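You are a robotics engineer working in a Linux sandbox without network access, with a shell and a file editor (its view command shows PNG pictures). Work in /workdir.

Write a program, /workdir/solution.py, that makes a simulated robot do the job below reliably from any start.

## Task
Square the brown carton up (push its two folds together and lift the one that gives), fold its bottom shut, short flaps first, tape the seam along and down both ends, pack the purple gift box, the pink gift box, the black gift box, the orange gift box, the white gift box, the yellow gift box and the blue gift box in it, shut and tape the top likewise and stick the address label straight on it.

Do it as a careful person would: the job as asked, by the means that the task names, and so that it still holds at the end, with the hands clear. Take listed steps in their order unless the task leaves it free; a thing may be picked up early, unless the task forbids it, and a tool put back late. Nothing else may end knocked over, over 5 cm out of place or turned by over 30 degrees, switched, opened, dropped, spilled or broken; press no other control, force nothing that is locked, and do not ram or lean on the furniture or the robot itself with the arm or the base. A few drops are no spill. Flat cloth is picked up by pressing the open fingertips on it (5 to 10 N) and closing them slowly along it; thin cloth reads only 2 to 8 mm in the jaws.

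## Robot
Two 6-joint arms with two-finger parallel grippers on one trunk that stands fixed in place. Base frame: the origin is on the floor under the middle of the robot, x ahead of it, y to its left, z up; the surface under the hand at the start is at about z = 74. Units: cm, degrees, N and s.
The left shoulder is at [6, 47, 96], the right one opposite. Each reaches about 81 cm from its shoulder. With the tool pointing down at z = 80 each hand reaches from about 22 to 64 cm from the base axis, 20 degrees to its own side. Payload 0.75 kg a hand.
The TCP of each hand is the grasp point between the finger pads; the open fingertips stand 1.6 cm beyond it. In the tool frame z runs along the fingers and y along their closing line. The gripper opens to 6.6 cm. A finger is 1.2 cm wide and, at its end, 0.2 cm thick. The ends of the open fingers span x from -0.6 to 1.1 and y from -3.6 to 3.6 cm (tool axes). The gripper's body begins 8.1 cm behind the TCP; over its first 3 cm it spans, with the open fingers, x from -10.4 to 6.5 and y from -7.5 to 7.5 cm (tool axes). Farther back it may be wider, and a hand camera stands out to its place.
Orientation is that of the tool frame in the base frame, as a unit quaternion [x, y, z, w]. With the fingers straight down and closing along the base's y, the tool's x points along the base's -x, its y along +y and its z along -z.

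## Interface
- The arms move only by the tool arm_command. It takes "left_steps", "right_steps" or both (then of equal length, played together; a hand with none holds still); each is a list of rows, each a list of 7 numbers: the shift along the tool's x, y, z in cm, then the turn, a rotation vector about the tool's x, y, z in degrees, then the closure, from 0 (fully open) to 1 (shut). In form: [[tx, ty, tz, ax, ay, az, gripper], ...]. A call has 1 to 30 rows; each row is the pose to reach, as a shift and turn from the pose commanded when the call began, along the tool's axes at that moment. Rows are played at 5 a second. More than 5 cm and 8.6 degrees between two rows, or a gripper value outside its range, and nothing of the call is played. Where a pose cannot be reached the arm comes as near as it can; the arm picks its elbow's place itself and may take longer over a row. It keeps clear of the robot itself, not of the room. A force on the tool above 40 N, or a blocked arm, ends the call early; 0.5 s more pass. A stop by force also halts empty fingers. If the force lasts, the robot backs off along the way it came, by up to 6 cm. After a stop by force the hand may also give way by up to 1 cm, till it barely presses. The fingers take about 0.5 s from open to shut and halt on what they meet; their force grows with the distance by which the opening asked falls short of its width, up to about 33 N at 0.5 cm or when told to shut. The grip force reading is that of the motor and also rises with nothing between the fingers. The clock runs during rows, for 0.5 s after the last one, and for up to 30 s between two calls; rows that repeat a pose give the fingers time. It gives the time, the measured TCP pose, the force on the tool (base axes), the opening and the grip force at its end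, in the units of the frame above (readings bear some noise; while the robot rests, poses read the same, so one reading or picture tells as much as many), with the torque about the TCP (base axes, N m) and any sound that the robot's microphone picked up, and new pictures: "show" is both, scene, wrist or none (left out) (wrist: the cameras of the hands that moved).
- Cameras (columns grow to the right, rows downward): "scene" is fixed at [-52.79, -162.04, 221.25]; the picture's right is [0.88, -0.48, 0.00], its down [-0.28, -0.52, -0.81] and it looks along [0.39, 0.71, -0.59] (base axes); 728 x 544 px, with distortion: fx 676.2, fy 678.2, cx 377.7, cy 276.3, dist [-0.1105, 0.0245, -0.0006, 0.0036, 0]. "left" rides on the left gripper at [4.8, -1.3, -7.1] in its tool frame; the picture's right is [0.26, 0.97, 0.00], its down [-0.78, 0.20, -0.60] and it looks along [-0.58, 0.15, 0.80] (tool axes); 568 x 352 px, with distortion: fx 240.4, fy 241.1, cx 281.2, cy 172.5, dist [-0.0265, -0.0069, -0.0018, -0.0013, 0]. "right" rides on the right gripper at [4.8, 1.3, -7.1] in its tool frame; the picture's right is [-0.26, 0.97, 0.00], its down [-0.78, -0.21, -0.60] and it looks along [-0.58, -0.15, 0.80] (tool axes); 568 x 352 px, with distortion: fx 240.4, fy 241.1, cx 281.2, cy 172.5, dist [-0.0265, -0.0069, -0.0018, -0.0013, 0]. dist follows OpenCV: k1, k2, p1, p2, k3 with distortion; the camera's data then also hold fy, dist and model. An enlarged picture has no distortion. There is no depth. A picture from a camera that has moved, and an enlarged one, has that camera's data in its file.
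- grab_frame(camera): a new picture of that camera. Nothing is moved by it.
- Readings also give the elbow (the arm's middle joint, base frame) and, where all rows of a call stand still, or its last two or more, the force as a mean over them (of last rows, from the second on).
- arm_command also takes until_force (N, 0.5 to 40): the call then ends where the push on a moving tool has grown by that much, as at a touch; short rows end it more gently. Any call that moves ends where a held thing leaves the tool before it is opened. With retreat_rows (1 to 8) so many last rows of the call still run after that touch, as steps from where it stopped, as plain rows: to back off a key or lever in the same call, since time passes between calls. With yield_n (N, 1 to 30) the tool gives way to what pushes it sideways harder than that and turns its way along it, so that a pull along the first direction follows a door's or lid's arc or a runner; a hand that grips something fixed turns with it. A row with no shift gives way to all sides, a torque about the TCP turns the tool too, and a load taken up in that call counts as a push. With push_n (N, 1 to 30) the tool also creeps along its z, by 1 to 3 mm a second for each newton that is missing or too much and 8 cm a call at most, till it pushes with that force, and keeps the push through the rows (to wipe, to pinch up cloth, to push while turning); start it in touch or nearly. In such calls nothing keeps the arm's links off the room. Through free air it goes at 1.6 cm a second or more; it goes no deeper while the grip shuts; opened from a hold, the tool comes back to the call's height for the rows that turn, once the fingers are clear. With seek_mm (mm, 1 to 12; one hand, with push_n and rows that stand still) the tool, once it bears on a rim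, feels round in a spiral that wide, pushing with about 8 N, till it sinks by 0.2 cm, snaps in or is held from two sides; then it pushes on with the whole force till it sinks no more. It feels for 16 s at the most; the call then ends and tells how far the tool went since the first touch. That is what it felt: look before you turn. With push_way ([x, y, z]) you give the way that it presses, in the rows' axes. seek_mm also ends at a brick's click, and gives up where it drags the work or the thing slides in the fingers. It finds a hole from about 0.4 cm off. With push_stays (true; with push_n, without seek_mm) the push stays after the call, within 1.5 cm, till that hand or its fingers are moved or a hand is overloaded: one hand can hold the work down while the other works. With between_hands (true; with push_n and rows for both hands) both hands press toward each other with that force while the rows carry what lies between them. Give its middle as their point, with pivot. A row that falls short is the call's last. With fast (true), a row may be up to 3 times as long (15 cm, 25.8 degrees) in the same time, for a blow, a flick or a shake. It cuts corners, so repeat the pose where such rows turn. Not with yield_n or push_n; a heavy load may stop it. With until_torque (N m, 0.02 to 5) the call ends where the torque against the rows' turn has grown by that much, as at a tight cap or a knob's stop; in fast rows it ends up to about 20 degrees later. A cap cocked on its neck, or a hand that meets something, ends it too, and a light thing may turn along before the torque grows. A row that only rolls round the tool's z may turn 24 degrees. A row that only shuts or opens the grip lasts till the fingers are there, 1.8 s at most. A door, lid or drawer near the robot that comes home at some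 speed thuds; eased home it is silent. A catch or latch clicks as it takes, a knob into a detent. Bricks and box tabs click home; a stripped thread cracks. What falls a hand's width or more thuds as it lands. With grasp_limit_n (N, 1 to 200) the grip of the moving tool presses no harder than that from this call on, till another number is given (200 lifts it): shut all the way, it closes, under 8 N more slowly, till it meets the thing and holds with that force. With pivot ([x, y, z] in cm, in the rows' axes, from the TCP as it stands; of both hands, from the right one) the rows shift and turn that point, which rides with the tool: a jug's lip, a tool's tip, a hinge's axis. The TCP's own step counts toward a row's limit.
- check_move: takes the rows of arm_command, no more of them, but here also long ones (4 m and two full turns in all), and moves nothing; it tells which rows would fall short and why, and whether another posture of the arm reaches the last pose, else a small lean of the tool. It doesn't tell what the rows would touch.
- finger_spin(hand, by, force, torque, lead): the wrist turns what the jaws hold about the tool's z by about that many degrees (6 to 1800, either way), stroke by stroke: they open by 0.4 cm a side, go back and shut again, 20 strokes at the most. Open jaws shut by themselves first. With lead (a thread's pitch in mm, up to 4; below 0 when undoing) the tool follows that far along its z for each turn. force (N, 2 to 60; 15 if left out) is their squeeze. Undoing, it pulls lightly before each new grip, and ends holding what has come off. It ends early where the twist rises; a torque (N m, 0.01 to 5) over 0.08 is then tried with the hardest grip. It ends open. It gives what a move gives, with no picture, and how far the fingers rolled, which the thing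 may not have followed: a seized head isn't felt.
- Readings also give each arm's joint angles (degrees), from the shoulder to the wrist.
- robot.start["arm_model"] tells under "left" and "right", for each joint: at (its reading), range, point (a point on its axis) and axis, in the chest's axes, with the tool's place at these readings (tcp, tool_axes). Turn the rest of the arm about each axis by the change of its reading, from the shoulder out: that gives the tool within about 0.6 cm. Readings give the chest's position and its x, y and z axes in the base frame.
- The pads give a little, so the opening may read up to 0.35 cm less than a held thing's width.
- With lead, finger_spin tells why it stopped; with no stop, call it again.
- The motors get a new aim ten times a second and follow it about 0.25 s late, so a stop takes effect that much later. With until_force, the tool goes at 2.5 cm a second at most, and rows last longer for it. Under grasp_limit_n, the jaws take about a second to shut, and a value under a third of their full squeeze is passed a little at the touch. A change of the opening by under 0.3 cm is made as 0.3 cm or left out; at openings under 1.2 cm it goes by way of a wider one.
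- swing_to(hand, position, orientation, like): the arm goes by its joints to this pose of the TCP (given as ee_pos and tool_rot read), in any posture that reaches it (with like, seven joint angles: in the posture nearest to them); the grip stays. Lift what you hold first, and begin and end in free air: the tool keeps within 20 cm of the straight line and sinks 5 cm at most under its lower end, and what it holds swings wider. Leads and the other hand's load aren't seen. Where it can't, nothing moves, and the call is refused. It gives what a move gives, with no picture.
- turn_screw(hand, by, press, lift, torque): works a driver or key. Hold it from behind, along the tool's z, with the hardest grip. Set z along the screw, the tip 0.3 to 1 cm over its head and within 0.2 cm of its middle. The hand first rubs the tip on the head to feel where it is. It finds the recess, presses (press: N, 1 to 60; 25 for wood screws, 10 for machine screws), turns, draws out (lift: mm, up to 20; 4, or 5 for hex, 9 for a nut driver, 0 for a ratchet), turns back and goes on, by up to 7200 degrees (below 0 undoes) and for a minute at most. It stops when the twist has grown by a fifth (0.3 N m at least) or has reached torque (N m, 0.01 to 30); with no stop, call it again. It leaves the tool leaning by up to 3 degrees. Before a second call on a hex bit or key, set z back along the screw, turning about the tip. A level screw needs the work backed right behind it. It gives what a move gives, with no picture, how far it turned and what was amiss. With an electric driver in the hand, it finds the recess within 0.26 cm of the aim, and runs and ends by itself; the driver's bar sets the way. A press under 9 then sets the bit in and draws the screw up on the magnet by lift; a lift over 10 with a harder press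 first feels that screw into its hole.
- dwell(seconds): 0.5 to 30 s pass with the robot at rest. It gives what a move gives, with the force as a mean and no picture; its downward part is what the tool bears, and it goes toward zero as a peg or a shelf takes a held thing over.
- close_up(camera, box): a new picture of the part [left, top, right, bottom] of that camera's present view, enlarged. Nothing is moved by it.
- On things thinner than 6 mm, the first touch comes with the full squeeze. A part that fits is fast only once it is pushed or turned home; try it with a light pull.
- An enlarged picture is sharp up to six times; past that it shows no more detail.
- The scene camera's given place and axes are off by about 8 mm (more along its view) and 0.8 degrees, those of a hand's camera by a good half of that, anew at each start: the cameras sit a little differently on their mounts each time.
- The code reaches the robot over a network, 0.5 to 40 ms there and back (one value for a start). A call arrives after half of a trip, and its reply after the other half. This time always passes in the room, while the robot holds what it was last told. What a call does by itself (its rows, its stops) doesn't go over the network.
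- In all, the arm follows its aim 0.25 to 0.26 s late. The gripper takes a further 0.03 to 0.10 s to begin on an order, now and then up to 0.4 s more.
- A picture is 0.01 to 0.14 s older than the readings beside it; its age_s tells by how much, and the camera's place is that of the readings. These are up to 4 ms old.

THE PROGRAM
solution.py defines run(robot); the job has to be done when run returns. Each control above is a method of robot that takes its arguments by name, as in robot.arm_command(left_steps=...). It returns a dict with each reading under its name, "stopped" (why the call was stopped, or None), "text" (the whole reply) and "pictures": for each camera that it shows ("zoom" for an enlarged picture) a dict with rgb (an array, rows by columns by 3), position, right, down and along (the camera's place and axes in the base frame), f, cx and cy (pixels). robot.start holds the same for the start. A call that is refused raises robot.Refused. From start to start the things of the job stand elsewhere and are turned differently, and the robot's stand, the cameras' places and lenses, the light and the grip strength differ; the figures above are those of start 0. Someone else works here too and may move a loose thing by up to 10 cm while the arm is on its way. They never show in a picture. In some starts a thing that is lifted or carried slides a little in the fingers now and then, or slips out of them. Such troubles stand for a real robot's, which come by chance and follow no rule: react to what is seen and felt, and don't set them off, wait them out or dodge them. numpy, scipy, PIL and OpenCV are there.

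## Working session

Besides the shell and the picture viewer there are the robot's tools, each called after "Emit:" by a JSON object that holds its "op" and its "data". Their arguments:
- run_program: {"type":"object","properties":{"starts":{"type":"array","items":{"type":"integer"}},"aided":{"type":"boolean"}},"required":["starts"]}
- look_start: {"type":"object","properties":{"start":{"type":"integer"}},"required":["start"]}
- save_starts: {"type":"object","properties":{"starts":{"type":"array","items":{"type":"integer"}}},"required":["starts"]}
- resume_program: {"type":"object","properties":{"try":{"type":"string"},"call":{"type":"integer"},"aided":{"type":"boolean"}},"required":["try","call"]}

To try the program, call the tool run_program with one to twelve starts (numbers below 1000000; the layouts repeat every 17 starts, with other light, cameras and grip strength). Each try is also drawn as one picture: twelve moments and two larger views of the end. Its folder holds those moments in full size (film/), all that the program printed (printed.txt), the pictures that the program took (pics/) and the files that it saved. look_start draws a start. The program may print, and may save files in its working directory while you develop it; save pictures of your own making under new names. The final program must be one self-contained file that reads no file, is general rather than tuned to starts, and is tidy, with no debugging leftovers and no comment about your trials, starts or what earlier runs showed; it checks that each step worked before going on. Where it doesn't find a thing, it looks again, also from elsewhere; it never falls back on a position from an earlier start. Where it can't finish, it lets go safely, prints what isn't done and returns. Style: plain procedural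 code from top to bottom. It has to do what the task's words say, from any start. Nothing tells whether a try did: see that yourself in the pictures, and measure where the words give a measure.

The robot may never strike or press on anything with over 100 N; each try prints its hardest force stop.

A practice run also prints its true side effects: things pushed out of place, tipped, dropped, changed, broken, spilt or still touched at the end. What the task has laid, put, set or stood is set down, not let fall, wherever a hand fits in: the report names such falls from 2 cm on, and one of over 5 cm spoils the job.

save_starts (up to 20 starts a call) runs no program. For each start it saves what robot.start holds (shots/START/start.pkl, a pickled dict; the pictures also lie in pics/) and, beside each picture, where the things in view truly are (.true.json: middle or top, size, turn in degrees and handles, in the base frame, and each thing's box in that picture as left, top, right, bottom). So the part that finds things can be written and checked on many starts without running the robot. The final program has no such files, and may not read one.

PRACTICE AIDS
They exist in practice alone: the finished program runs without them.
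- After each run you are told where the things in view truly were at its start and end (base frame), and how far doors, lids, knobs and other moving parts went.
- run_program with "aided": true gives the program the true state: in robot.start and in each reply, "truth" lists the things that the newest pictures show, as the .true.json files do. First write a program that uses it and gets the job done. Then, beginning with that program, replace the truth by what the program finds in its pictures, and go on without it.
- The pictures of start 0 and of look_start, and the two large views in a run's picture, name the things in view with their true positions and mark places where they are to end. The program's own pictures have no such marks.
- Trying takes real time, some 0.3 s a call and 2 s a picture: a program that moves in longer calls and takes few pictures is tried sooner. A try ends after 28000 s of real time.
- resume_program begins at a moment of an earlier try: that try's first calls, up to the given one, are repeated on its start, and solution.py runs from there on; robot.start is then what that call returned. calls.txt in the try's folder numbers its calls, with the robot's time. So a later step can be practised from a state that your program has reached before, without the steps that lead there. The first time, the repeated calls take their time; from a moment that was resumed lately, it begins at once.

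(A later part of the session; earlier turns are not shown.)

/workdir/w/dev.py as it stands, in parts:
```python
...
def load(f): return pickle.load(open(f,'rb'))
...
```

```bash
cd /workdir && ls && cat src/base.py && cat src/motion.py && cat src/dev.py
```

```text
__pycache__
lp.sh
mk.sh
pics
pm.sh
runs
shots
solution.py
src
start0
w
import numpy as np
import cv2
from scipy.spatial.transform import Rotation

HANDS = ("left", "right")
UP = np.array([0.0, 0.0, 1.0])
TABLE = 74.0
UPPER_ARM, FOREARM, HAND_LENGTH, ELBOW_OFFSET = 30.6, 30.0, 20.0, 11.27
JOINT_LOW = np.array([-175.0, -104.0, 2.0, -175.0, -105.0, -175.0])
JOINT_HIGH = np.array([175.0, 70.0, 178.0, 175.0, 126.0, 175.0])
SHOULDER = {"left": np.array([6.0, 47.0, 96.0]), "right": np.array([6.0, -47.0, 96.0])}
SIDE = {"left": 1.0, "right": -1.0}


def vec(*values):
    return np.array(values, float)


def unit(v):
    v = np.asarray(v, float)
    return v / np.linalg.norm(v)


def turn(axis, degrees):
    return Rotation.from_rotvec(unit(axis) * np.radians(degrees)).as_matrix()


def pose(position, axes=None):
    T = np.eye(4)
    T[:3, 3] = position
    if axes is not None:
        T[:3, :3] = axes
    return T


def inv(T):
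    return pose(-T[:3, :3].T @ T[:3, 3], T[:3, :3].T)


def apply(T, points):
    return np.asarray(points, float) @ T[:3, :3].T + T[:3, 3]


def rotvec(R):
    return np.degrees(Rotation.from_matrix(R).as_rotvec())


def from_rotvec(v):
    return Rotation.from_rotvec(np.radians(v)).as_matrix()


def tool_axes(along, closing):
    """Tool frame with the fingers along `along`, closing as near to `closing` as can be."""
    z = unit(along)
    y = unit(np.asarray(closing, float) - z * np.dot(closing, z))
    return np.column_stack([np.cross(y, z), y, z])


def heading(degrees):
    return vec(np.cos(np.radians(degrees)), np.sin(np.radians(degrees)), 0.0)


def wrap(degrees, period=360.0):
    return (degrees + period / 2) % period - period / 2


def blend(A, B, t):
    return pose(A[:3, 3] + t * (B[:3, 3] - A[:3, 3]),
                A[:3, :3] @ from_rotvec(t * rotvec(A[:3, :3].T @ B[:3, :3])))


def rot_y(d):
    c, s = np.cos(np.radians(d)), np.sin(np.radians(d))
    return np.array([[c, 0, s], [0, 1, 0], [-s, 0, c]])


def rot_z(d):
    c, s = np.cos(np.radians(d)), np.sin(np.radians(d))
    return np.array([[c, -s, 0], [s, c, 0], [0, 0, 1]])


def arm_frames(hand, q):
    """Elbow, wrist and tool pose for the six joint angles."""
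    s = SIDE[hand]
    waist = rot_z(-s * q[0])
    elbow = SHOULDER[hand] + waist @ rot_y(q[1] + ELBOW_OFFSET) @ UP * UPPER_ARM
    fore = waist @ rot_y(q[1] + q[2])
    wrist = elbow + fore @ UP * FOREARM
    axes = fore @ rot_z(-s * q[3]) @ rot_y(q[4]) @ rot_z(-s * q[5])
    return elbow, wrist, pose(wrist + axes[:, 2] * HAND_LENGTH, axes)


def arm_postures(hand, T):
    """Both wrist postures (elbow up) that give this tool pose, each with its margin to the joint limits."""
    s = SIDE[hand]
    w = T[:3, 3] - T[:3, 2] * HAND_LENGTH - SHOULDER[hand]
    reach = np.linalg.norm(w)
    cosine = (reach ** 2 - UPPER_ARM ** 2 - FOREARM ** 2) / (2 * UPPER_ARM * FOREARM)
    if abs(cosine) > 1:
        return []
    bend = np.arccos(cosine)
    upper = np.degrees(np.arctan2(np.hypot(w[0], w[1]), w[2])
                       - np.arctan2(FOREARM * np.sin(bend), UPPER_ARM + FOREARM * cosine))
    q = [-s * np.degrees(np.arctan2(w[1], w[0])), upper - ELBOW_OFFSET, np.degrees(bend) + ELBOW_OFFSET]
    M = (rot_z(-s * q[0]) @ rot_y(q[1] + q[2])).T @ T[:3, :3]
    pitch = np.degrees(np.arccos(np.clip(M[2, 2], -1, 1)))
    first, last = np.degrees(np.arctan2(M[1, 2], M[0, 2])), np.degrees(np.arctan2(M[2, 1], -M[2, 0]))
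    out = []
    for a, b, c in ((first, pitch, last), (wrap(first + 180), -pitch, wrap(last + 180))):
        full = np.array(q + [-s * a, b, -s * c])
        margin = min((full - JOINT_LOW).min(), (JOINT_HIGH - full).min(), np.degrees(bend) - 10)
        out.append((full, margin))
    return out


# ---------------------------------------------------------------- arms

FRICTION = vec(0.12, 0.35, 0.37, 0.12, 0.16, 0.23)
SAG_GAIN = vec(0.0, 0.155, 0.08, 0.8, 0.4, 1.0)
SAG_BIAS = vec(0.0, 0.15, 0.0, 0.0, 0.0, 0.0)
GIVE = vec(1.0, 0.3, 0.45, 3.0, 1.5, 3.0)
TIP = vec(0.25, 0.0, 1.6)
STATE = {}


class Trouble(Exception):
    """A step cannot be done or did not work."""


def joint_lines(hand, q):
    """The six joint axes, a point on each, and the tool pose."""
    elbow, wrist, T = arm_frames(hand, q)
    s = SIDE[hand]
    waist = rot_z(-s * q[0])
    fore = waist @ rot_y(q[1] + q[2])
    axes = np.array([-s * UP, waist[:, 1], waist[:, 1], -s * fore[:, 2],
                     (fore @ rot_z(-s * q[3]))[:, 1], -s * T[:3, 2]])
    return axes, np.array([SHOULDER[hand], SHOULDER[hand], elbow, wrist, wrist, wrist]), T


def torques(axes, points, place, force):
    return (np.cross((place - points) / 100, force) * axes).sum(1)


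def lead(hand, q, slack, press):
    """By how much the joints' aim must lead them, against weight, friction and what the tool presses on."""
    axes, points, T = joint_lines(hand, q)
    weight = np.zeros(6)
    for kg, centre, joints in ((0.8, 0.3 * points[1] + 0.7 * points[2], 2), (0.75, 0.4 * points[2] + 0.6 * points[3], 3),
                               (0.9, apply(T, (-1, 0, -13)), 6)):
        weight[:joints] += torques(axes, points, centre, -9.81 * kg * UP)[:joints]
    sag = SAG_BIAS + SAG_GAIN * weight
    friction = FRICTION + vec(0, 0.53 * abs(sag[1]), 0, 0, 0, 0)
    loads = [load for load in (STATE[hand]["load"], press) if load is not None]
    return friction * slack - sag + GIVE * sum(torques(axes, points, apply(T, p), f) for p, f in loads)


def at(hand):
    """The tool's pose as read."""
    reply = STATE["reply"]
    return pose(reply[hand + "_ee_pos"], Rotation.from_quat(reply[hand + "_tool_rot"]).as_matrix())


def joints(hand):
    return np.delete(STATE["reply"][hand + "_joint angles"], 2)


def opening(hand):
    return STATE["reply"][hand + "_grip_width"]


def goal(hand):
    return STATE[hand]["goal"]


def shifted(T, shift):
    return pose(T[:3, 3] + shift, T[:3, :3])


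def lag(hand, point=TIP):
    return apply(at(hand), point) - apply(goal(hand), point)


def put(point, place, axes):
    """The tool pose with these axes that brings this point of the tool to that place."""
    return pose(np.asarray(place, float) - axes @ np.asarray(point, float), axes)


def lean(direction, degrees):
    return -UP * np.cos(np.radians(degrees)) + unit(direction) * np.sin(np.radians(degrees))


def posture(hand, T, near):
    """The joint angles for this pose that lie nearest to `near`, and their margin to the limits."""
    postures = arm_postures(hand, T)
    if not postures:
        return near, -99.0
    return min(postures, key=lambda p: np.abs(p[0] - near).sum())


def call(name, **arguments):
    reply = getattr(STATE["robot"], name)(**arguments)
    if "left_ee_pos" in reply:
        STATE["reply"] = reply
    return reply


def begin(robot):
    STATE.update(robot=robot, reply=robot.start)
    for hand in HANDS:
        STATE[hand] = dict(q=joints(hand), grip=0.0, load=None, slack=np.zeros(6), goal=at(hand), aim=at(hand))


def swing(hand, T, like=None):
    """Goes by the joints to this pose; it also puts the known aim in step with the robot's."""
    arm = STATE[hand]
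    q, margin = posture(hand, T, arm["q"] if like is None else like)
    if margin < -3:
        raise Trouble("the %s hand cannot reach %s" % (hand, T[:3, 3].round()))
    slack = np.clip((q - joints(hand)) / 0.5, -1, 1)
    aimed = q + lead(hand, q, slack, None)
    aim = arm_frames(hand, aimed)[2]
    reply = call("swing_to", hand=hand, position=aim[:3, 3].tolist(), like=np.insert(aimed, 2, 0.0).tolist(),
                 orientation=Rotation.from_matrix(aim[:3, :3]).as_quat().tolist())
    arm.update(goal=T, q=q, slack=slack, aim=aim)
    return not reply["stopped"]


def steps_needed(starts, ends, cm, degrees):
    steps = [inv(A) @ B for A, B in zip(starts, ends)]
    longest = max(max(np.linalg.norm(s[:3, 3]) / cm, np.linalg.norm(rotvec(s[:3, :3])) / degrees) for s in steps)
    return max(1, int(np.ceil(longest - 1e-6)))


def next_row(hand, last, T, press):
    q, margin = posture(hand, T, last["q"])
    if margin < -3:
        raise Trouble("the %s hand cannot reach %s" % (hand, T[:3, 3].round()))
    slack = np.clip(last["slack"] + (q - last["q"]) / 0.15, -1, 1)
    return dict(goal=T, q=q, slack=slack, aim=arm_frames(hand, q + lead(hand, q, slack, press))[2])


def plan_rows(ways, cm, degrees, press):
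    """Cuts the hands' ways into short rows that are played together."""
    rows = [{hand: STATE[hand] for hand in ways}]
    for k in range(max(len(way) for way in ways.values())):
        starts = {hand: rows[-1][hand]["goal"] for hand in ways}
        ends = {hand: way[min(k, len(way) - 1)] for hand, way in ways.items()}
        count = steps_needed(starts.values(), ends.values(), cm, degrees)
        for i in range(count):
            last, row = rows[-1], {}
            for hand in ways:
                pressing = press[hand][k] if isinstance(press.get(hand), list) else press.get(hand)
                row[hand] = next_row(hand, last[hand], blend(starts[hand], ends[hand], (i + 1) / count), pressing)
            parts = steps_needed([last[hand]["aim"] for hand in ways], [row[hand]["aim"] for hand in ways], 4.8, 8.3)
            rows += [{hand: dict(row[hand], aim=blend(last[hand]["aim"], row[hand]["aim"], (j + 1) / parts)) for hand in ways}
                     for j in range(parts)]
    return rows[1:]


def move(left=None, right=None, cm=3.0, degrees=6.5, press=None, hold=0, **options):
    """Takes the hands through poses in straight lines. `press` gives, by hand, a point of the tool and its force."""
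    ways = {hand: way if isinstance(way, list) else [way] for hand, way in zip(HANDS, (left, right)) if way is not None}
    rows = plan_rows(ways, cm, degrees, press or {})
    rows += rows[-1:] * hold
    for first in range(0, len(rows), 30):
        part, steps = rows[first:first + 30], {}
        for hand in ways:
            relative = [inv(STATE[hand]["aim"]) @ row[hand]["aim"] for row in part]
            steps[hand + "_steps"] = [[*T[:3, 3].tolist(), *rotvec(T[:3, :3]).tolist(), STATE[hand]["grip"]] for T in relative]
        reply = call("arm_command", **steps, **options)
        for hand in ways:
            STATE[hand].update(part[-1][hand])
        if reply["stopped"]:
            print("stopped:", reply["stopped"])
            for hand in ways:
                swing(hand, at(hand), joints(hand))
            return False
    return True


def fingers(hand, closure, rows=3, **options):
    STATE[hand]["grip"] = closure
    call("arm_command", **{hand + "_steps": [[0, 0, 0, 0, 0, 0, closure]] * rows}, **options)


def best_posture(hand, way):
    """The posture at the first pose from which the whole way goes best, and the least margin on that way."""
    best = None, -99.0
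    for first, margin in arm_postures(hand, way[0]):
        q = first
        for A, B in zip(way, way[1:]):
            step = inv(A) @ B
            count = 1 + int(max(np.linalg.norm(step[:3, 3]) / 3, np.linalg.norm(rotvec(step[:3, :3])) / 6))
            for i in range(count):
                new, room = posture(hand, blend(A, B, (i + 1) / count), q)
                margin, q = min(margin, room, 40 - np.abs(new - q).max()), new
        if margin > best[1]:
            best = first, margin
    return best


import pickle, os, glob, copy
from PIL import Image
np.set_printoptions(precision=2, suppress=True, linewidth=200)
DEV = dict(n=0, log=[])
_call = call

def call(name, **arguments):
    reply = _call(name, **arguments)
    DEV["n"] += 1
    if reply.get("truth"): DEV["truth"] = reply["truth"]
    return reply

_move = move
def move(*a, **k):
    ok = _move(*a, **k)
    r = STATE["reply"]
    for h in HANDS:
        if k.get(h) is not None and ok:
            s = STATE[h]
            DEV["log"].append((h, s["q"], posture(h, s["aim"], s["q"])[0], posture(h, at(h), s["q"])[0], s["slack"], r[h + "_wrist_force"], r[h + "_ft_torque"], DEV["n"], s["load"]))
    return ok

def show(h, tag=""):
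    r = STATE["reply"]; T = at(h); A = goal(h)
    print(DEV["n"], tag, h[0], "pos", T[:3, 3].round(1), "lag", lag(h).round(1), "rot", rotvec(T[:3, :3] @ A[:3, :3].T).round(1), "F", np.round(r[h + "_wrist_force"]), "w", r[h + "_grip_width"], "q", joints(h).round().astype(int))

def dproject(p, X):
    d = np.atleast_2d(X) - p["position"]
    z = d @ p["along"]
    x, y = d @ p["right"] / z, d @ p["down"] / z
    return np.column_stack([p["cx"] + p["f"] * x, p["cy"] + p.get("fy", p["f"]) * y])

def snap(cam, name=None, box=None):
    r = call("grab_frame", camera=cam) if box is None else call("close_up", camera=cam, box=[int(b) for b in box])
    p = next(iter(r["pictures"].values()))
    name = "%s%03d" % (name or cam[0], DEV["n"])
    Image.fromarray(p["rgb"]).save(name + ".png")
    pickle.dump(p | {"truth": r.get("truth"), "tools": {h: at(h) for h in HANDS}, "q": {h: joints(h) for h in HANDS}}, open(name + ".pkl", "wb"))
    return p

def dzoom(X, radius=25):
    p = DEV.get("scene") or STATE["robot"].start["pictures"]["scene"]
    u, v = dproject(p, X)[0]
    r = radius * p["f"] / np.linalg.norm(X - p["position"])
    return snap("scene", "z", [max(0, u - r * 1.33), max(0, v - r), min(727, u + r * 1.33), min(543, v + r)])

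def things():
    t = DEV.get("truth") or STATE["robot"].start["truth"]
    return t["things"] if isinstance(t, dict) else t

def truth(name):
    return next((x for x in things() if x["name"] == name), None)

def angles(X=None, radius=25):
    snap("scene") if X is None else dzoom(np.asarray(X, float), radius)
    short = lambda s: "".join(w[0] for w in s.replace("brown carton", "").replace("bottom", "B").replace("top", "T").replace("flap", "").replace("wall", "W").replace("red tape", "").split()) or "C"
    print("   ", DEV["n"], "; ".join("%s %s" % (short(x["name"]), "%d" % x["now"] if "now" in x else (x.get("centre", x.get("top")), x.get("yaw"), x.get("tilt"))) for x in sorted(things(), key=lambda x: x["name"]) if "carton" in x["name"] or "tape" in x["name"]))

def checkpoint(**extra):
    keep = {k: v for k, v in STATE.items() if k != "robot"}
    keep["reply"] = {k: v for k, v in keep["reply"].items() if k != "pictures"}
    pickle.dump(dict(state=keep, n=DEV["n"], truth=DEV.get("truth"), scene=DEV.get("scene") or STATE["robot"].start["pictures"]["scene"], extra=extra), open("ck%d.pkl" % DEV["n"], "wb"))
    print("CHECKPOINT", DEV["n"])

def resume(robot, run, n):
    c = pickle.load(open(glob.glob("/workdir/runs/%03d_*/ck%d.pkl" % (run, n))[0], "rb"))
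    if "state" in c: STATE.update(c["state"])
    else:
        STATE["reply"] = c["last"]
        for h in HANDS: STATE[h] = dict(q=c["q"][h], grip=c["grip"][h], load=None, slack=c["slack"][h], goal=c["goal"][h], aim=c["aim"][h])
    STATE["robot"] = robot
    DEV.update(n=c["n"], scene=c["scene"], truth=c.get("truth"))
    return c["extra"]

def run(robot):
    try:
        trial(robot)
    except (Trouble, robot.Refused) as e:
        print("TROUBLE", DEV["n"], e)
    pickle.dump(DEV["log"], open("log.pkl", "wb"))
    print(" " * 1500)
```

```bash
cd /workdir && for f in w/gun.py w/up.py w/e20.py w/e19.py w/e9.py w/e11.py mk.sh lp.sh pm.sh; do echo "=== $f"; cat $f; done; ls runs
```

```text
=== w/gun.py

GUN_IN_TOOL = pose((0.65, 1.7, 10.1), rot_y(5) @ np.column_stack([(0, 0, 1), (0, 1, 0), (-1, 0, 0)]))
ROLLER = vec(14.15, -5.1, 0.0)

def gun_pose(roller, d, psi):
    """Tool pose with the roller's centre there, travelling along d, the handle psi degrees over d."""
    x = -(d * np.cos(np.radians(psi)) + UP * np.sin(np.radians(psi)))
    z = np.cross(UP, d)
    R = np.column_stack([x, np.cross(z, x), z])
    return pose(np.asarray(roller) - R @ ROLLER, R) @ inv(GUN_IN_TOOL)

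def gun(tag, X=None, radius=20):
    zoom("z%03d" % (S["n"] + 1), apply(at("right") @ GUN_IN_TOOL, ROLLER) if X is None else X, radius)
    g = truth("red tape gun")
    t = S["truth"]; t = t["things"] if isinstance(t, dict) else t
    extra = [x for x in t if "tape" in x["name"] and "gun" not in x["name"]]
    if g:
        I = inv(at("right"))
        print("   ", tag, S["n"], "tilt", g.get("tilt"), "centre in tool", apply(I, g["centre"]).round(1), "w", S["last"]["right_grip_width"], "roller", apply(at("right") @ GUN_IN_TOOL, ROLLER).round(1), extra)
    else: print("   ", tag, S["n"], extra)
=== w/up.py

def stand_up(C0, C1, h="right", slant=25, dip=12):
    """C0: lying, x=u, y=up, z=away."""
    s = SIDE[h]
    u, v = C0[:3, 0], C0[:3, 2]
    spot = apply(C0, (s * 4.5, 8.5, -11.2))
    best = None
    for roll in (1, -1):
        R = tool_axes(v * np.cos(np.radians(slant)) - s * u * np.sin(np.radians(slant)), roll * UP)
        G = inv(C0) @ pose(spot, R)
        first = pose(spot, turn(u, dip) @ R)
        over = pose(C1[:3, 3], turn(C1[:3, 0], 11) @ C1[:3, :3])
        end = pose((C1 @ G)[:3, 3], (over @ G)[:3, :3])
        way = [shifted(first, -R[:, 2] * 7 + UP * 12), shifted(first, -R[:, 2] * 7), first]
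        for t in np.linspace(0, 1, 7):
            B = blend(first, end, t)
            tilt = np.radians(dip + t * (101 - dip) - 8 + np.array([-4, 0, 4]))
            way.append(pose((*B[:2, 3], TABLE + 2 + (17.2 * np.cos(tilt) + 25.2 * np.sin(tilt)).max()), B[:3, :3]))
        way.append(shifted(C1 @ G, -0.3 * UP))
        q, m = best_posture(h, way); print(roll, q, m)
        if best is None or m > best[0]: best = m, q, way
    m, q, way = best
    STATE[h]["grip"] = 0.0
    swing(h, way[0], q); move(**{h: way[1]}); move(**{h: way[2]}, cm=1.5)
    fingers(h, 1, 6, grasp_limit_n=20); show(h)
    for part in (way[3:4], way[4:7], way[7:10], way[10:]):
        move(**{h: part}, cm=1.5, degrees=4); show(h); angles(C1[:3, 3], 30)
    fingers(h, 0.5, 4)
    move(**{h: shifted(goal(h), -goal(h)[:3, 2] * 4 + 7 * UP)})

=== w/e20.py

def flap_tips(hinge, n, angles_, r):
    return [hinge + r * (UP * np.cos(a) + n * np.sin(a)) + 0.5 * (UP * np.sin(a) - n * np.cos(a)) for a in np.radians(angles_)]

def trial(robot):
    resume(robot, 35, 55)
    mid = vec(39.15, -5.3, 92.4); u = heading(85); v = heading(-5)
    A = np.arange(-20, 171, 10)
    ways = {}
    for h in HANDS:
        s = SIDE[h]; n = -s * u
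        R0 = tool_axes(-UP, turn(UP, 45 * s) @ u)
        W = [put(TIP, p, turn(np.cross(n, UP), np.interp(a, [0, 90, 165], [30, 20, -12])) @ R0) for a, p in zip(A, flap_tips(mid - 12.1 * n, n, A, 6.0))]
        ways[h] = W
        print(h, best_posture(h, [goal(h)] + W), W[0][:3, 2], W[0][:3, 0])
    L, R = ways["left"], ways["right"]
    move(left=shifted(L[0], 8 * UP), right=shifted(R[0], 8 * UP))
    for a, b in ((0, 12), (12, 15), (15, 17), (17, 19), (19, 20)):
        move(left=L[a:b], right=R[a:b], cm=1.0); show("left"); show("right"); angles(mid, 22)
    checkpoint()
    move(left=L[10:][::-1] + [shifted(L[10], UP * 10 + u * 5)], right=R[10:][::-1] + [shifted(R[10], UP * 10 - u * 5)]); angles(mid, 22)
    call("dwell", seconds=10); angles(mid, 22)
    checkpoint()
=== w/e19.py

def flap_tips(hinge, n, angles_, r):
    return [hinge + r * (UP * np.cos(a) + n * np.sin(a)) + 0.5 * (UP * np.sin(a) - n * np.cos(a)) for a in np.radians(angles_)]

def trial(robot):
    resume(robot, 35, 67)
    mid = vec(39.15, -5.6, 92.75); u = heading(85); v = heading(-5)
    move(left=shifted(goal("left"), UP * 5), right=shifted(goal("right"), UP * 5), cm=1); angles(mid, 22)
    move(left=shifted(goal("left"), UP * 10 + u * 5), right=shifted(goal("right"), UP * 10 - u * 5)); angles(mid, 22)
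    ways = {}
    for h in HANDS:
        s = SIDE[h]; n = s * v
        best = None
        for roll in (1, -1):
            R = tool_axes(lean(-s * u, 35), roll * u)
            W = [put(TIP, p, R) for p in flap_tips(mid - 8.55 * n + s * 2.5 * u, n, np.arange(-30, 91, 10), 6.3)]
            W = [shifted(W[0], UP * 6)] + W
            q, m = best_posture(h, W); print(h, roll, q, m)
            m -= np.abs(q - STATE[h]["q"]).max() / 10 if q is not None else 0
            if best is None or m > best[0]: best = m, q, W
        ways[h] = best[2]
        swing(h, best[2][0], best[1])
    L, R = ways["left"], ways["right"]
    checkpoint()
    for a, b in ((1, 3), (3, 6), (6, 9), (9, 12), (12, 14)):
        move(left=L[a:b], right=R[a:b], cm=1.0); show("left"); show("right"); angles(mid, 22)
    checkpoint()
    move(left=shifted(L[-1], UP * 10 + u * 5), right=shifted(R[-1], UP * 10 - u * 15)); angles(mid, 22)
    call("dwell", seconds=10); angles(mid, 22)
    checkpoint()
=== w/e9.py

def run(robot):
    e = resume(robot, 19, 14); o, u, v, z = e["o"], e["u"], e["v"], e["z"]
    P = lambda a, b, c: o + a * u + b * v + c * UP
    R = lambda a, c, t=12: put((0.25, -3.3, 1.6), P(a, -1, c), tool_axes(lean(u, t), u))
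    move(right=R(-30.3, 0.7), cm=0.5); move(right=R(-28.3, 0.7), cm=0.5)
    move(right=R(-24.4, 0.7), cm=0.7); show("right"); show("left")
    def arc(th):
        c = vec(-10.6 - 17 * np.cos(np.radians(th)), 0.3 + 17 * np.sin(np.radians(th)))
        d = unit(vec(13.4, 0.3) - c)
        c = c + d * np.interp(th, [2, 30, 60, 120], [3.2, 2.6, 1.6, 1.2])
        return R(c[0], c[1], np.interp(th, [20, 120], [12, 45]))
    for a0, a1 in ((2, 30), (30, 60), (60, 90), (90, 105), (105, 120)):
        move(right=[arc(a) for a in np.linspace(a0, a1, 8)[1:]]); show("right"); show("left"); angles(P(0, 0, 8), 24)
        checkpoint(o=o, u=u, v=v)
    move(right=sh("right", -u * 4 + UP * 1)); move(right=sh("right", -u * 10 + UP * 4)); angles(P(0, 0, 8), 24)
    note(robot.dwell(seconds=10)); angles(P(0, 0, 8), 24)
    checkpoint(o=o, u=u, v=v)
    quiet()
=== w/e11.py

def gun(tag, X=None):
    zoom("z%03d" % (S["n"] + 1), at("right")[:3, 3] + at("right")[:3, 2] * 8 if X is None else X, 20)
    g = truth("red tape gun")
    if g:
        I = inv(at("right"))
        print("   ", tag, S["n"], "tilt", g.get("tilt"), "yaw", g["yaw"], "centre in tool", apply(I, g["centre"]).round(1), "handle", apply(I, g["handles"][0]).round(1) if "handles" in g else None, "w", S["last"]["right_grip_width"])

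def run(robot):
    e = resume(robot, 24, 11); G = e["G"]
    H = lambda z, t=0: pose(apply(G, (-8.3, -1.69, z)), G[:3, :3] @ tool_axes(lean(vec(-1, 0, 0), t), vec(0, 1, 0)))
    move(right=H(6)); move(right=H(3.5), cm=1); grip("right", 1, 5); gun("gripped")
    for z in (12, 20, 28):
        move(right=H(z), cm=1.5); show("right"); gun("lift")
    checkpoint(G=G)
    grip("right", 1, 8, grasp_limit_n=10); gun("loose"); snap("right", "h1")
    grip("right", 1, 8, grasp_limit_n=200); gun("firm"); snap("right", "h2")
    checkpoint(G=G)
    A = S["goal"]["right"]
    for t in (-30, -60, 0, 20, 0):
        move(right=pose(A[:3, 3], turn(vec(1, 0, 0), -t) @ A[:3, :3])); show("right"); gun("tilt %d" % t)
    checkpoint(G=G)
    quiet()
=== mk.sh
#!/bin/bash
# usage: mk.sh files...
cat "$@" > /workdir/solution.py && python3 -m py_compile /workdir/solution.py && wc -l /workdir/solution.py
=== lp.sh
#!/bin/bash
d=$(ls -d /workdir/runs/* | tail -1); echo $d; cut -c1-${1:-260} $d/printed.txt | grep -v '^ *$'
=== pm.sh
#!/bin/bash
# usage: pm.sh cols scale names...   (mosaic from the last run)
d=$(ls -d /workdir/runs/* | tail -1); c=$1; s=$2; shift 2
rm -f /workdir/w/m.png; cd $d; python3 /workdir/w/mos.py $c $s $(for n in "$@"; do ls $n.png; done)
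002_start13
003_start13
004_start15
005_start13
006_start13
007_start13
008_start13
009_start6
010_start6
011_start12
012_start14
013_start14
014_start14
015_start14
016_start14
017_start14
018_start14
019_start14
020_start14
021_start14
022_start14
023_start14
024_start14
025_start14
026_start14
027_start14
028_start14
029_start14
030_start14
031_start14
032_start14
033_start14
034_start14
035_start14
036_start14
037_start14
038_start14
```

View /workdir/start0/pics/000_scene.png

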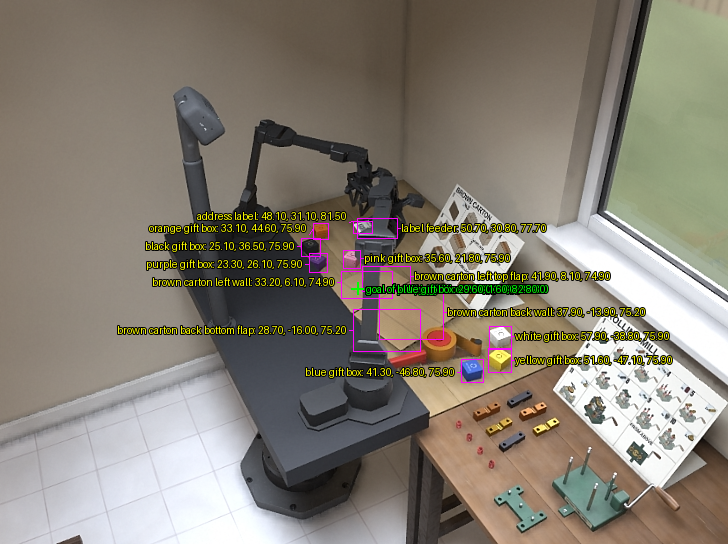

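```bash
cd /workdir && ./lp.sh; cat solution.py | tail -40; ls runs/037_start14 runs/038_start14 shots/14 shots/14/pics; cat shots/14/pics/*scene*.true.json | python3 -c "
import json,sys
t=json.load(sys.stdin)
for x in (t['things'] if isinstance(t,dict) else t): print(x)
print([k for k in t] if isinstance(t,dict) else '')"
```

```text
/workdir/runs/038_start14
    69 C ([30.6, -4.5, 87.6], -95.0, 90); bW 92; fB -1; i ([39.2, -5.3, 92.1], -95.0, None); lB 116; lW 87; rB 122; rW 87
    71 C ([30.4, -4.1, 87.6], -96.0, 90); bB 1; fB -1; i ([39.1, -4.9, 92.1], -96.0, None); lB 70; lW 87; rB 83; rW 87
    73 C ([30.4, -4.1, 87.6], -96.0, 90); bB 1; fB -1; i ([39.1, -4.9, 92.1], -96.0, None); lB 70; lW 87; rB 83; rW 87
    76 C ([30.6, -4.1, 87.6], -95.0, 90); bW 92; fB -1; i ([39.2, -4.9, 92.1], -95.0, None); lB 116; lW 87; rB 122; rW 87
    78 C ([30.4, -3.9, 87.6], -96.0, 90); bB 1; fB -1; i ([39.0, -4.7, 92.1], -96.0, None); lB 70; lW 87; rB 83; rW 87
    80 C ([30.4, -3.9, 87.6], -96.0, 90); bB 1; fB -1; i ([39.0, -4.7, 92.1], -96.0, None); lB 70; lW 87; rB 83; rW 87
    86 C ([30.3, -3.7, 87.6], -96.0, 90); bW 92; fB -1; i ([39.0, -4.6, 92.1], -96.0, None); lB 115; lW 87; rB 122; rW 87
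    88 C ([30.2, -3.6, 87.6], -96.0, 90); bB 0; fB -1; i ([38.8, -4.6, 92.1], -96.0, None); lB 70; lW 87; rB 74; rW 87
    90 C ([30.2, -3.6, 87.6], -96.0, 90); bB 0; fB -1; i ([38.8, -4.6, 92.1], -96.0, None); lB 70; lW 87; rB 74; rW 87
    print("   ", DEV["n"], "; ".join("%s %s" % (short(x["name"]), "%d" % x["now"] if "now" in x else (x.get("centre", x.get("top")), x.get("yaw"), x.get("tilt"))) for x in sorted(things(), key=lambda x: x["name"]) if "carton" in x["name"] or "tape" in x["name"]))

def checkpoint(**extra):
    keep = {k: v for k, v in STATE.items() if k != "robot"}
    keep["reply"] = {k: v for k, v in keep["reply"].items() if k != "pictures"}
    pickle.dump(dict(state=keep, n=DEV["n"], truth=DEV.get("truth"), scene=DEV.get("scene") or STATE["robot"].start["pictures"]["scene"], extra=extra), open("ck%d.pkl" % DEV["n"], "wb"))
    print("CHECKPOINT", DEV["n"])

def resume(robot, run, n):
    c = pickle.load(open(glob.glob("/workdir/runs/%03d_*/ck%d.pkl" % (run, n))[0], "rb"))
    if "state" in c: STATE.update(c["state"])
    else:
        STATE["reply"] = c["last"]
        for h in HANDS: STATE[h] = dict(q=c["q"][h], grip=c["grip"][h], load=None, slack=c["slack"][h], goal=c["goal"][h], aim=c["aim"][h])
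    STATE["robot"] = robot
    DEV.update(n=c["n"], scene=c["scene"], truth=c.get("truth"))
    return c["extra"]

def run(robot):
    try:
        trial(robot)
    except (Trouble, robot.Refused) as e:
        print("TROUBLE", DEV["n"], e)
    pickle.dump(DEV["log"], open("log.pkl", "wb"))
    print(" " * 1500)

def trial(robot):
    resume(robot, 35, 67)
    mid = vec(39.15, -5.6, 92.75); u = heading(85); v = heading(-5)
    L, R = goal("left"), goal("right")
    for k in range(2):
        call("dwell", seconds=30); angles(mid, 22)
        move(left=shifted(L, UP * 10), right=shifted(R, UP * 10)); angles(mid, 22)
        call("dwell", seconds=5); angles(mid, 22)
        move(left=L, right=R, cm=1.5)
    for k in range(4):
        move(left=[shifted(L, UP * 9), L], right=[shifted(R, UP * 9), R], cm=2)
    angles(mid, 22)
    move(left=shifted(L, UP * 10), right=shifted(R, UP * 10)); angles(mid, 22)
    call("dwell", seconds=30); angles(mid, 22)
runs/037_start14:
calls.txt
ck66.pkl
ck70.pkl
film
film.png
log.pkl
pics
printed.txt
solution.py
z058.pkl
z058.png
z060.pkl
z060.png
z062.pkl
z062.png
z064.pkl
z064.png
z066.pkl
z066.png
z068.pkl
z068.png
z070.pkl
z070.png

runs/038_start14:
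calls.txt
film
film.png
log.pkl
pics
printed.txt
solution.py
z069.pkl
z069.png
z071.pkl
z071.png
z073.pkl
z073.png
z076.pkl
z076.png
z078.pkl
z078.png
z080.pkl
z080.png
z086.pkl
z086.png
z088.pkl
z088.png
z090.pkl
z090.png

shots/14:
pics
start.pkl

shots/14/pics:
000_left.json
000_left.png
000_left.true.json
000_right.json
000_right.png
000_right.true.json
000_scene.json
000_scene.png
000_scene.true.json
{'name': 'brown carton', 'centre': [45.9, 2.7, 74.2], 'size': [24.0, 10.1, 0.4], 'yaw': -89.0, 'tilt': 0, 'foot_top_z': [74.0, 74.3]}
{'name': 'purple gift box', 'centre': [57.8, 40.5, 75.9], 'size': [5.0, 5.0, 3.8], 'yaw': -136.0, 'tilt': 0, 'foot_top_z': [74.0, 77.8], 'box': [342, 176, 361, 198]}
{'name': 'brown carton inside', 'top': [41.4, 2.6, 82.8], 'size': [22.8, 15.8], 'yaw': -89.0}
{'name': 'pink gift box', 'centre': [43.4, 30.6, 75.9], 'size': [5.0, 5.0, 3.8], 'yaw': -79.0, 'tilt': 0, 'foot_top_z': [74.0, 77.8], 'box': [313, 209, 335, 234]}
{'name': 'black gift box', 'centre': [35.3, 38.9, 75.9], 'size': [5.0, 5.0, 3.8], 'yaw': 1.0, 'tilt': 0, 'foot_top_z': [74.0, 77.8], 'box': [277, 202, 299, 226]}
{'name': 'orange gift box', 'centre': [43.5, 44.0, 75.9], 'size': [5.0, 5.0, 3.8], 'yaw': 94.0, 'tilt': 0, 'foot_top_z': [74.0, 77.8], 'box': [295, 184, 315, 207]}
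{'name': 'white gift box', 'centre': [33.1, -46.1, 75.9], 'size': [5.0, 5.0, 3.8], 'yaw': 173.0, 'tilt': 0, 'foot_top_z': [74.0, 77.8], 'box': [416, 422, 445, 455]}
{'name': 'yellow gift box', 'centre': [46.2, -47.7, 75.9], 'size': [5.0, 5.0, 3.8], 'yaw': 86.0, 'tilt': 0, 'foot_top_z': [74.0, 77.8], 'box': [466, 404, 495, 435]}
{'name': 'blue gift box', 'centre': [57.9, -45.5, 75.9], 'size': [5.0, 5.0, 3.8], 'yaw': 121.0, 'tilt': 0, 'foot_top_z': [74.0, 77.8], 'box': [500, 377, 528, 407]}
{'name': 'address label', 'centre': [62.5, 25.3, 81.5], 'size': [7.6, 11.4, 0.0], 'yaw': -79.0, 'tilt': 0, 'foot_top_z': [81.4, 81.6], 'box': [366, 183, 410, 213]}
{'name': 'brown carton left bottom flap', 'centre': [36.9, 6.1, 74.9], 'handles': [[33.4, 3.3, 75.0]], 'moves': 'turns', 'axis': [0.01, -1.0, 0.03], 'pivot': [41.2, 6.1, 74.9], 'now': 0.0, 'shut_open': [90.0, 0.0], 'box': [316, 267, 370, 305]}
{'name': 'brown carton back bottom flap', 'centre': [36.8, -14.4, 75.2], 'handles': [[33.4, -18.4, 75.2]], 'moves': 'turns', 'axis': [0.01, -1.0, 0.0], 'pivot': [41.1, -14.4, 75.2], 'now': 0.0, 'shut_open': [90.0, 0.0], 'box': [353, 302, 415, 379]}
{'name': 'brown carton left wall', 'centre': [45.9, 6.2, 74.9], 'moves': 'turns', 'axis': [-1.0, -0.01, 0.0], 'pivot': [46.0, -2.3, 75.0], 'now': 2.0, 'shut_open': [90.0, 0.0], 'box': [353, 251, 400, 300]}
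{'name': 'brown carton right bottom flap', 'centre': [37.2, -17.9, 74.5], 'handles': [[33.7, -15.3, 74.4]], 'moves': 'turns', 'axis': [-0.01, 1.0, -0.03], 'pivot': [41.5, -17.9, 74.5], 'now': -0.0, 'shut_open': [90.0, 0.0], 'box': [387, 365, 415, 379]}
{'name': 'brown carton front bottom flap', 'centre': [36.5, 2.5, 74.2], 'handles': [[33.0, 6.4, 74.2]], 'moves': 'turns', 'axis': [-0.01, 1.0, 0.0], 'pivot': [40.8, 2.6, 74.2], 'now': 0.0, 'shut_open': [90.0, 0.0], 'box': [314, 275, 369, 333]}
{'name': 'brown carton back wall', 'centre': [46.2, -14.3, 75.2], 'moves': 'turns', 'axis': [-1.0, -0.01, 0.0], 'pivot': [46.3, -26.3, 75.0], 'now': 178.0, 'shut_open': [90.0, 0.0], 'box': [369, 286, 446, 366]}
['time_s', 'things']
```

```bash
cd /workdir && ls -t w/*.png pics/* | head -30; ls runs/0{02,03,04,05,06,07,08,09,10,11}_*/*.png | head -100 | tr '\n' ' '; cat w/mos.py; cat w/e10.py | head -40
```

```text
w/m.png
w/m2.png
w/m1.png
w/m0.png
runs/002_start13/feeder.png runs/002_start13/film.png runs/002_start13/gun.png runs/002_start13/sheet.png runs/002_start13/sheet_a.png runs/002_start13/sheet_b.png runs/002_start13/sheet_c.png runs/002_start13/sheet_d.png runs/003_start13/clear.png runs/003_start13/film.png runs/003_start13/gun_all.png runs/003_start13/gun_front.png runs/003_start13/h0.png runs/003_start13/h1.png runs/003_start13/h2.png runs/003_start13/h3.png runs/003_start13/h4.png runs/004_start15/film.png runs/004_start15/g0.png runs/004_start15/g1.png runs/004_start15/g2.png runs/005_start13/film.png runs/005_start13/s006.png runs/005_start13/s008.png runs/005_start13/s010.png runs/005_start13/s012.png runs/005_start13/s014.png runs/005_start13/s016.png runs/005_start13/s018.png runs/006_start13/film.png runs/006_start13/left00.png runs/006_start13/left01.png runs/006_start13/left02.png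 runs/006_start13/left03.png runs/006_start13/left04.png runs/006_start13/left05.png runs/006_start13/left06.png runs/006_start13/left07.png runs/006_start13/left08.png runs/006_start13/left09.png runs/006_start13/left10.png runs/006_start13/left11.png runs/006_start13/left12.png runs/006_start13/left13.png runs/006_start13/left14.png runs/006_start13/left15.png runs/006_start13/left16.png runs/006_start13/left17.png runs/006_start13/left18.png runs/006_start13/left19.png runs/006_start13/left20.png runs/006_start13/left21.png runs/006_start13/left22.png runs/006_start13/left23.png runs/006_start13/left24.png runs/006_start13/left25.png runs/006_start13/left26.png runs/006_start13/left27.png runs/006_start13/left28.png runs/006_start13/left29.png runs/006_start13/left30.png runs/006_start13/left31.png runs/006_start13/left32.png runs/006_start13/left33.png runs/006_start13/left34.png runs/006_start13/left35.png runs/006_start13/right00.png runs/006_start13/right01.png runs/006_start13/right02.png runs/006_start13/right03.png runs/006_start13/right04.png runs/006_start13/right05.png runs/006_start13/right06.png runs/006_start13/right07.png runs/006_start13/right08.png runs/006_start13/right09.png runs/006_start13/right10.png runs/006_start13/right11.png runs/006_start13/right12.png runs/006_start13/right13.png runs/006_start13/right14.png runs/006_start13/right15.png runs/006_start13/right16.png runs/006_start13/right17.png runs/006_start13/right18.png runs/006_start13/right19.png runs/006_start13/right20.png runs/006_start13/right21.png runs/006_start13/right22.png runs/006_start13/right23.png runs/006_start13/right24.png runs/006_start13/right25.png runs/006_start13/right26.png runs/006_start13/right27.png runs/006_start13/right28.png runs/006_start13/right29.png runs/006_start13/right30.png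 runs/006_start13/right31.png runs/006_start13/right32.png runs/006_start13/right33.png import sys
from PIL import Image, ImageDraw
args=sys.argv[1:]
cols=int(args[0]); scale=float(args[1]); files=args[2:]
ims=[Image.open(f).convert('RGB') for f in files]
w=max(i.size[0] for i in ims); h=max(i.size[1] for i in ims)
w,h=int(w*scale),int(h*scale)
rows=(len(ims)+cols-1)//cols
M=Image.new('RGB',(w*cols,h*rows))
for j,(i,f) in enumerate(zip(ims,files)):
    i=i.resize((int(i.size[0]*scale),int(i.size[1]*scale)),Image.LANCZOS)
    ImageDraw.Draw(i).text((3,3),f.split('/')[-1][:-4],fill=(0,255,0))
    M.paste(i,((j%cols)*w,(j//cols)*h))
M.save('/workdir/w/m.png')

def gun_frame():
    g = truth("red tape gun")
    return pose(vec(*g["centre"][:2], TABLE), rot_z(g["yaw"]))

def run(robot):
    begin(robot)
    swing("left", down(vec(25, 50, 110))); swing("right", down(vec(25, -15, 112)))
    G = pose(vec(46.2, -33.2, 74), rot_z(-3))
    zoom("z1", apply(G, (0, 0, 3)), 14); zoom("z2", apply(G, (11, -2, 3)), 6)
    for i, (p, yaw, t) in enumerate([((2, -3, 13), 0, 0), ((10, -3, 8), 0, 0)]):
        swing("right", pose(apply(G, p), G[:3, :3] @ rot_z(yaw) @ tool_axes(lean(vec(1, 0, 0), t), vec(0, 1, 0))))
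        snap("right", "g%d" % i)
    H = lambda z: pose(apply(G, (-5.2, -1.69, z)), G[:3, :3] @ tool_axes(-UP, vec(0, 1, 0)))
    move(right=H(12)); move(right=H(5)); snap("right", "g2"); checkpoint(G=G)
    move(right=H(2.3), cm=1); show("right"); grip("right", 1, 5); show("right"); print(S["last"]["right_grasp_force"]); snap("right", "g3")
    checkpoint(G=G)
    move(right=H(20)); show("right"); snap("right", "g4"); zoom("z3", apply(G, (0, 0, 20)), 18); print(truth("red tape gun"))
    checkpoint(G=G)
    quiet()ls: cannot access 'pics/*': No such file or directory
```

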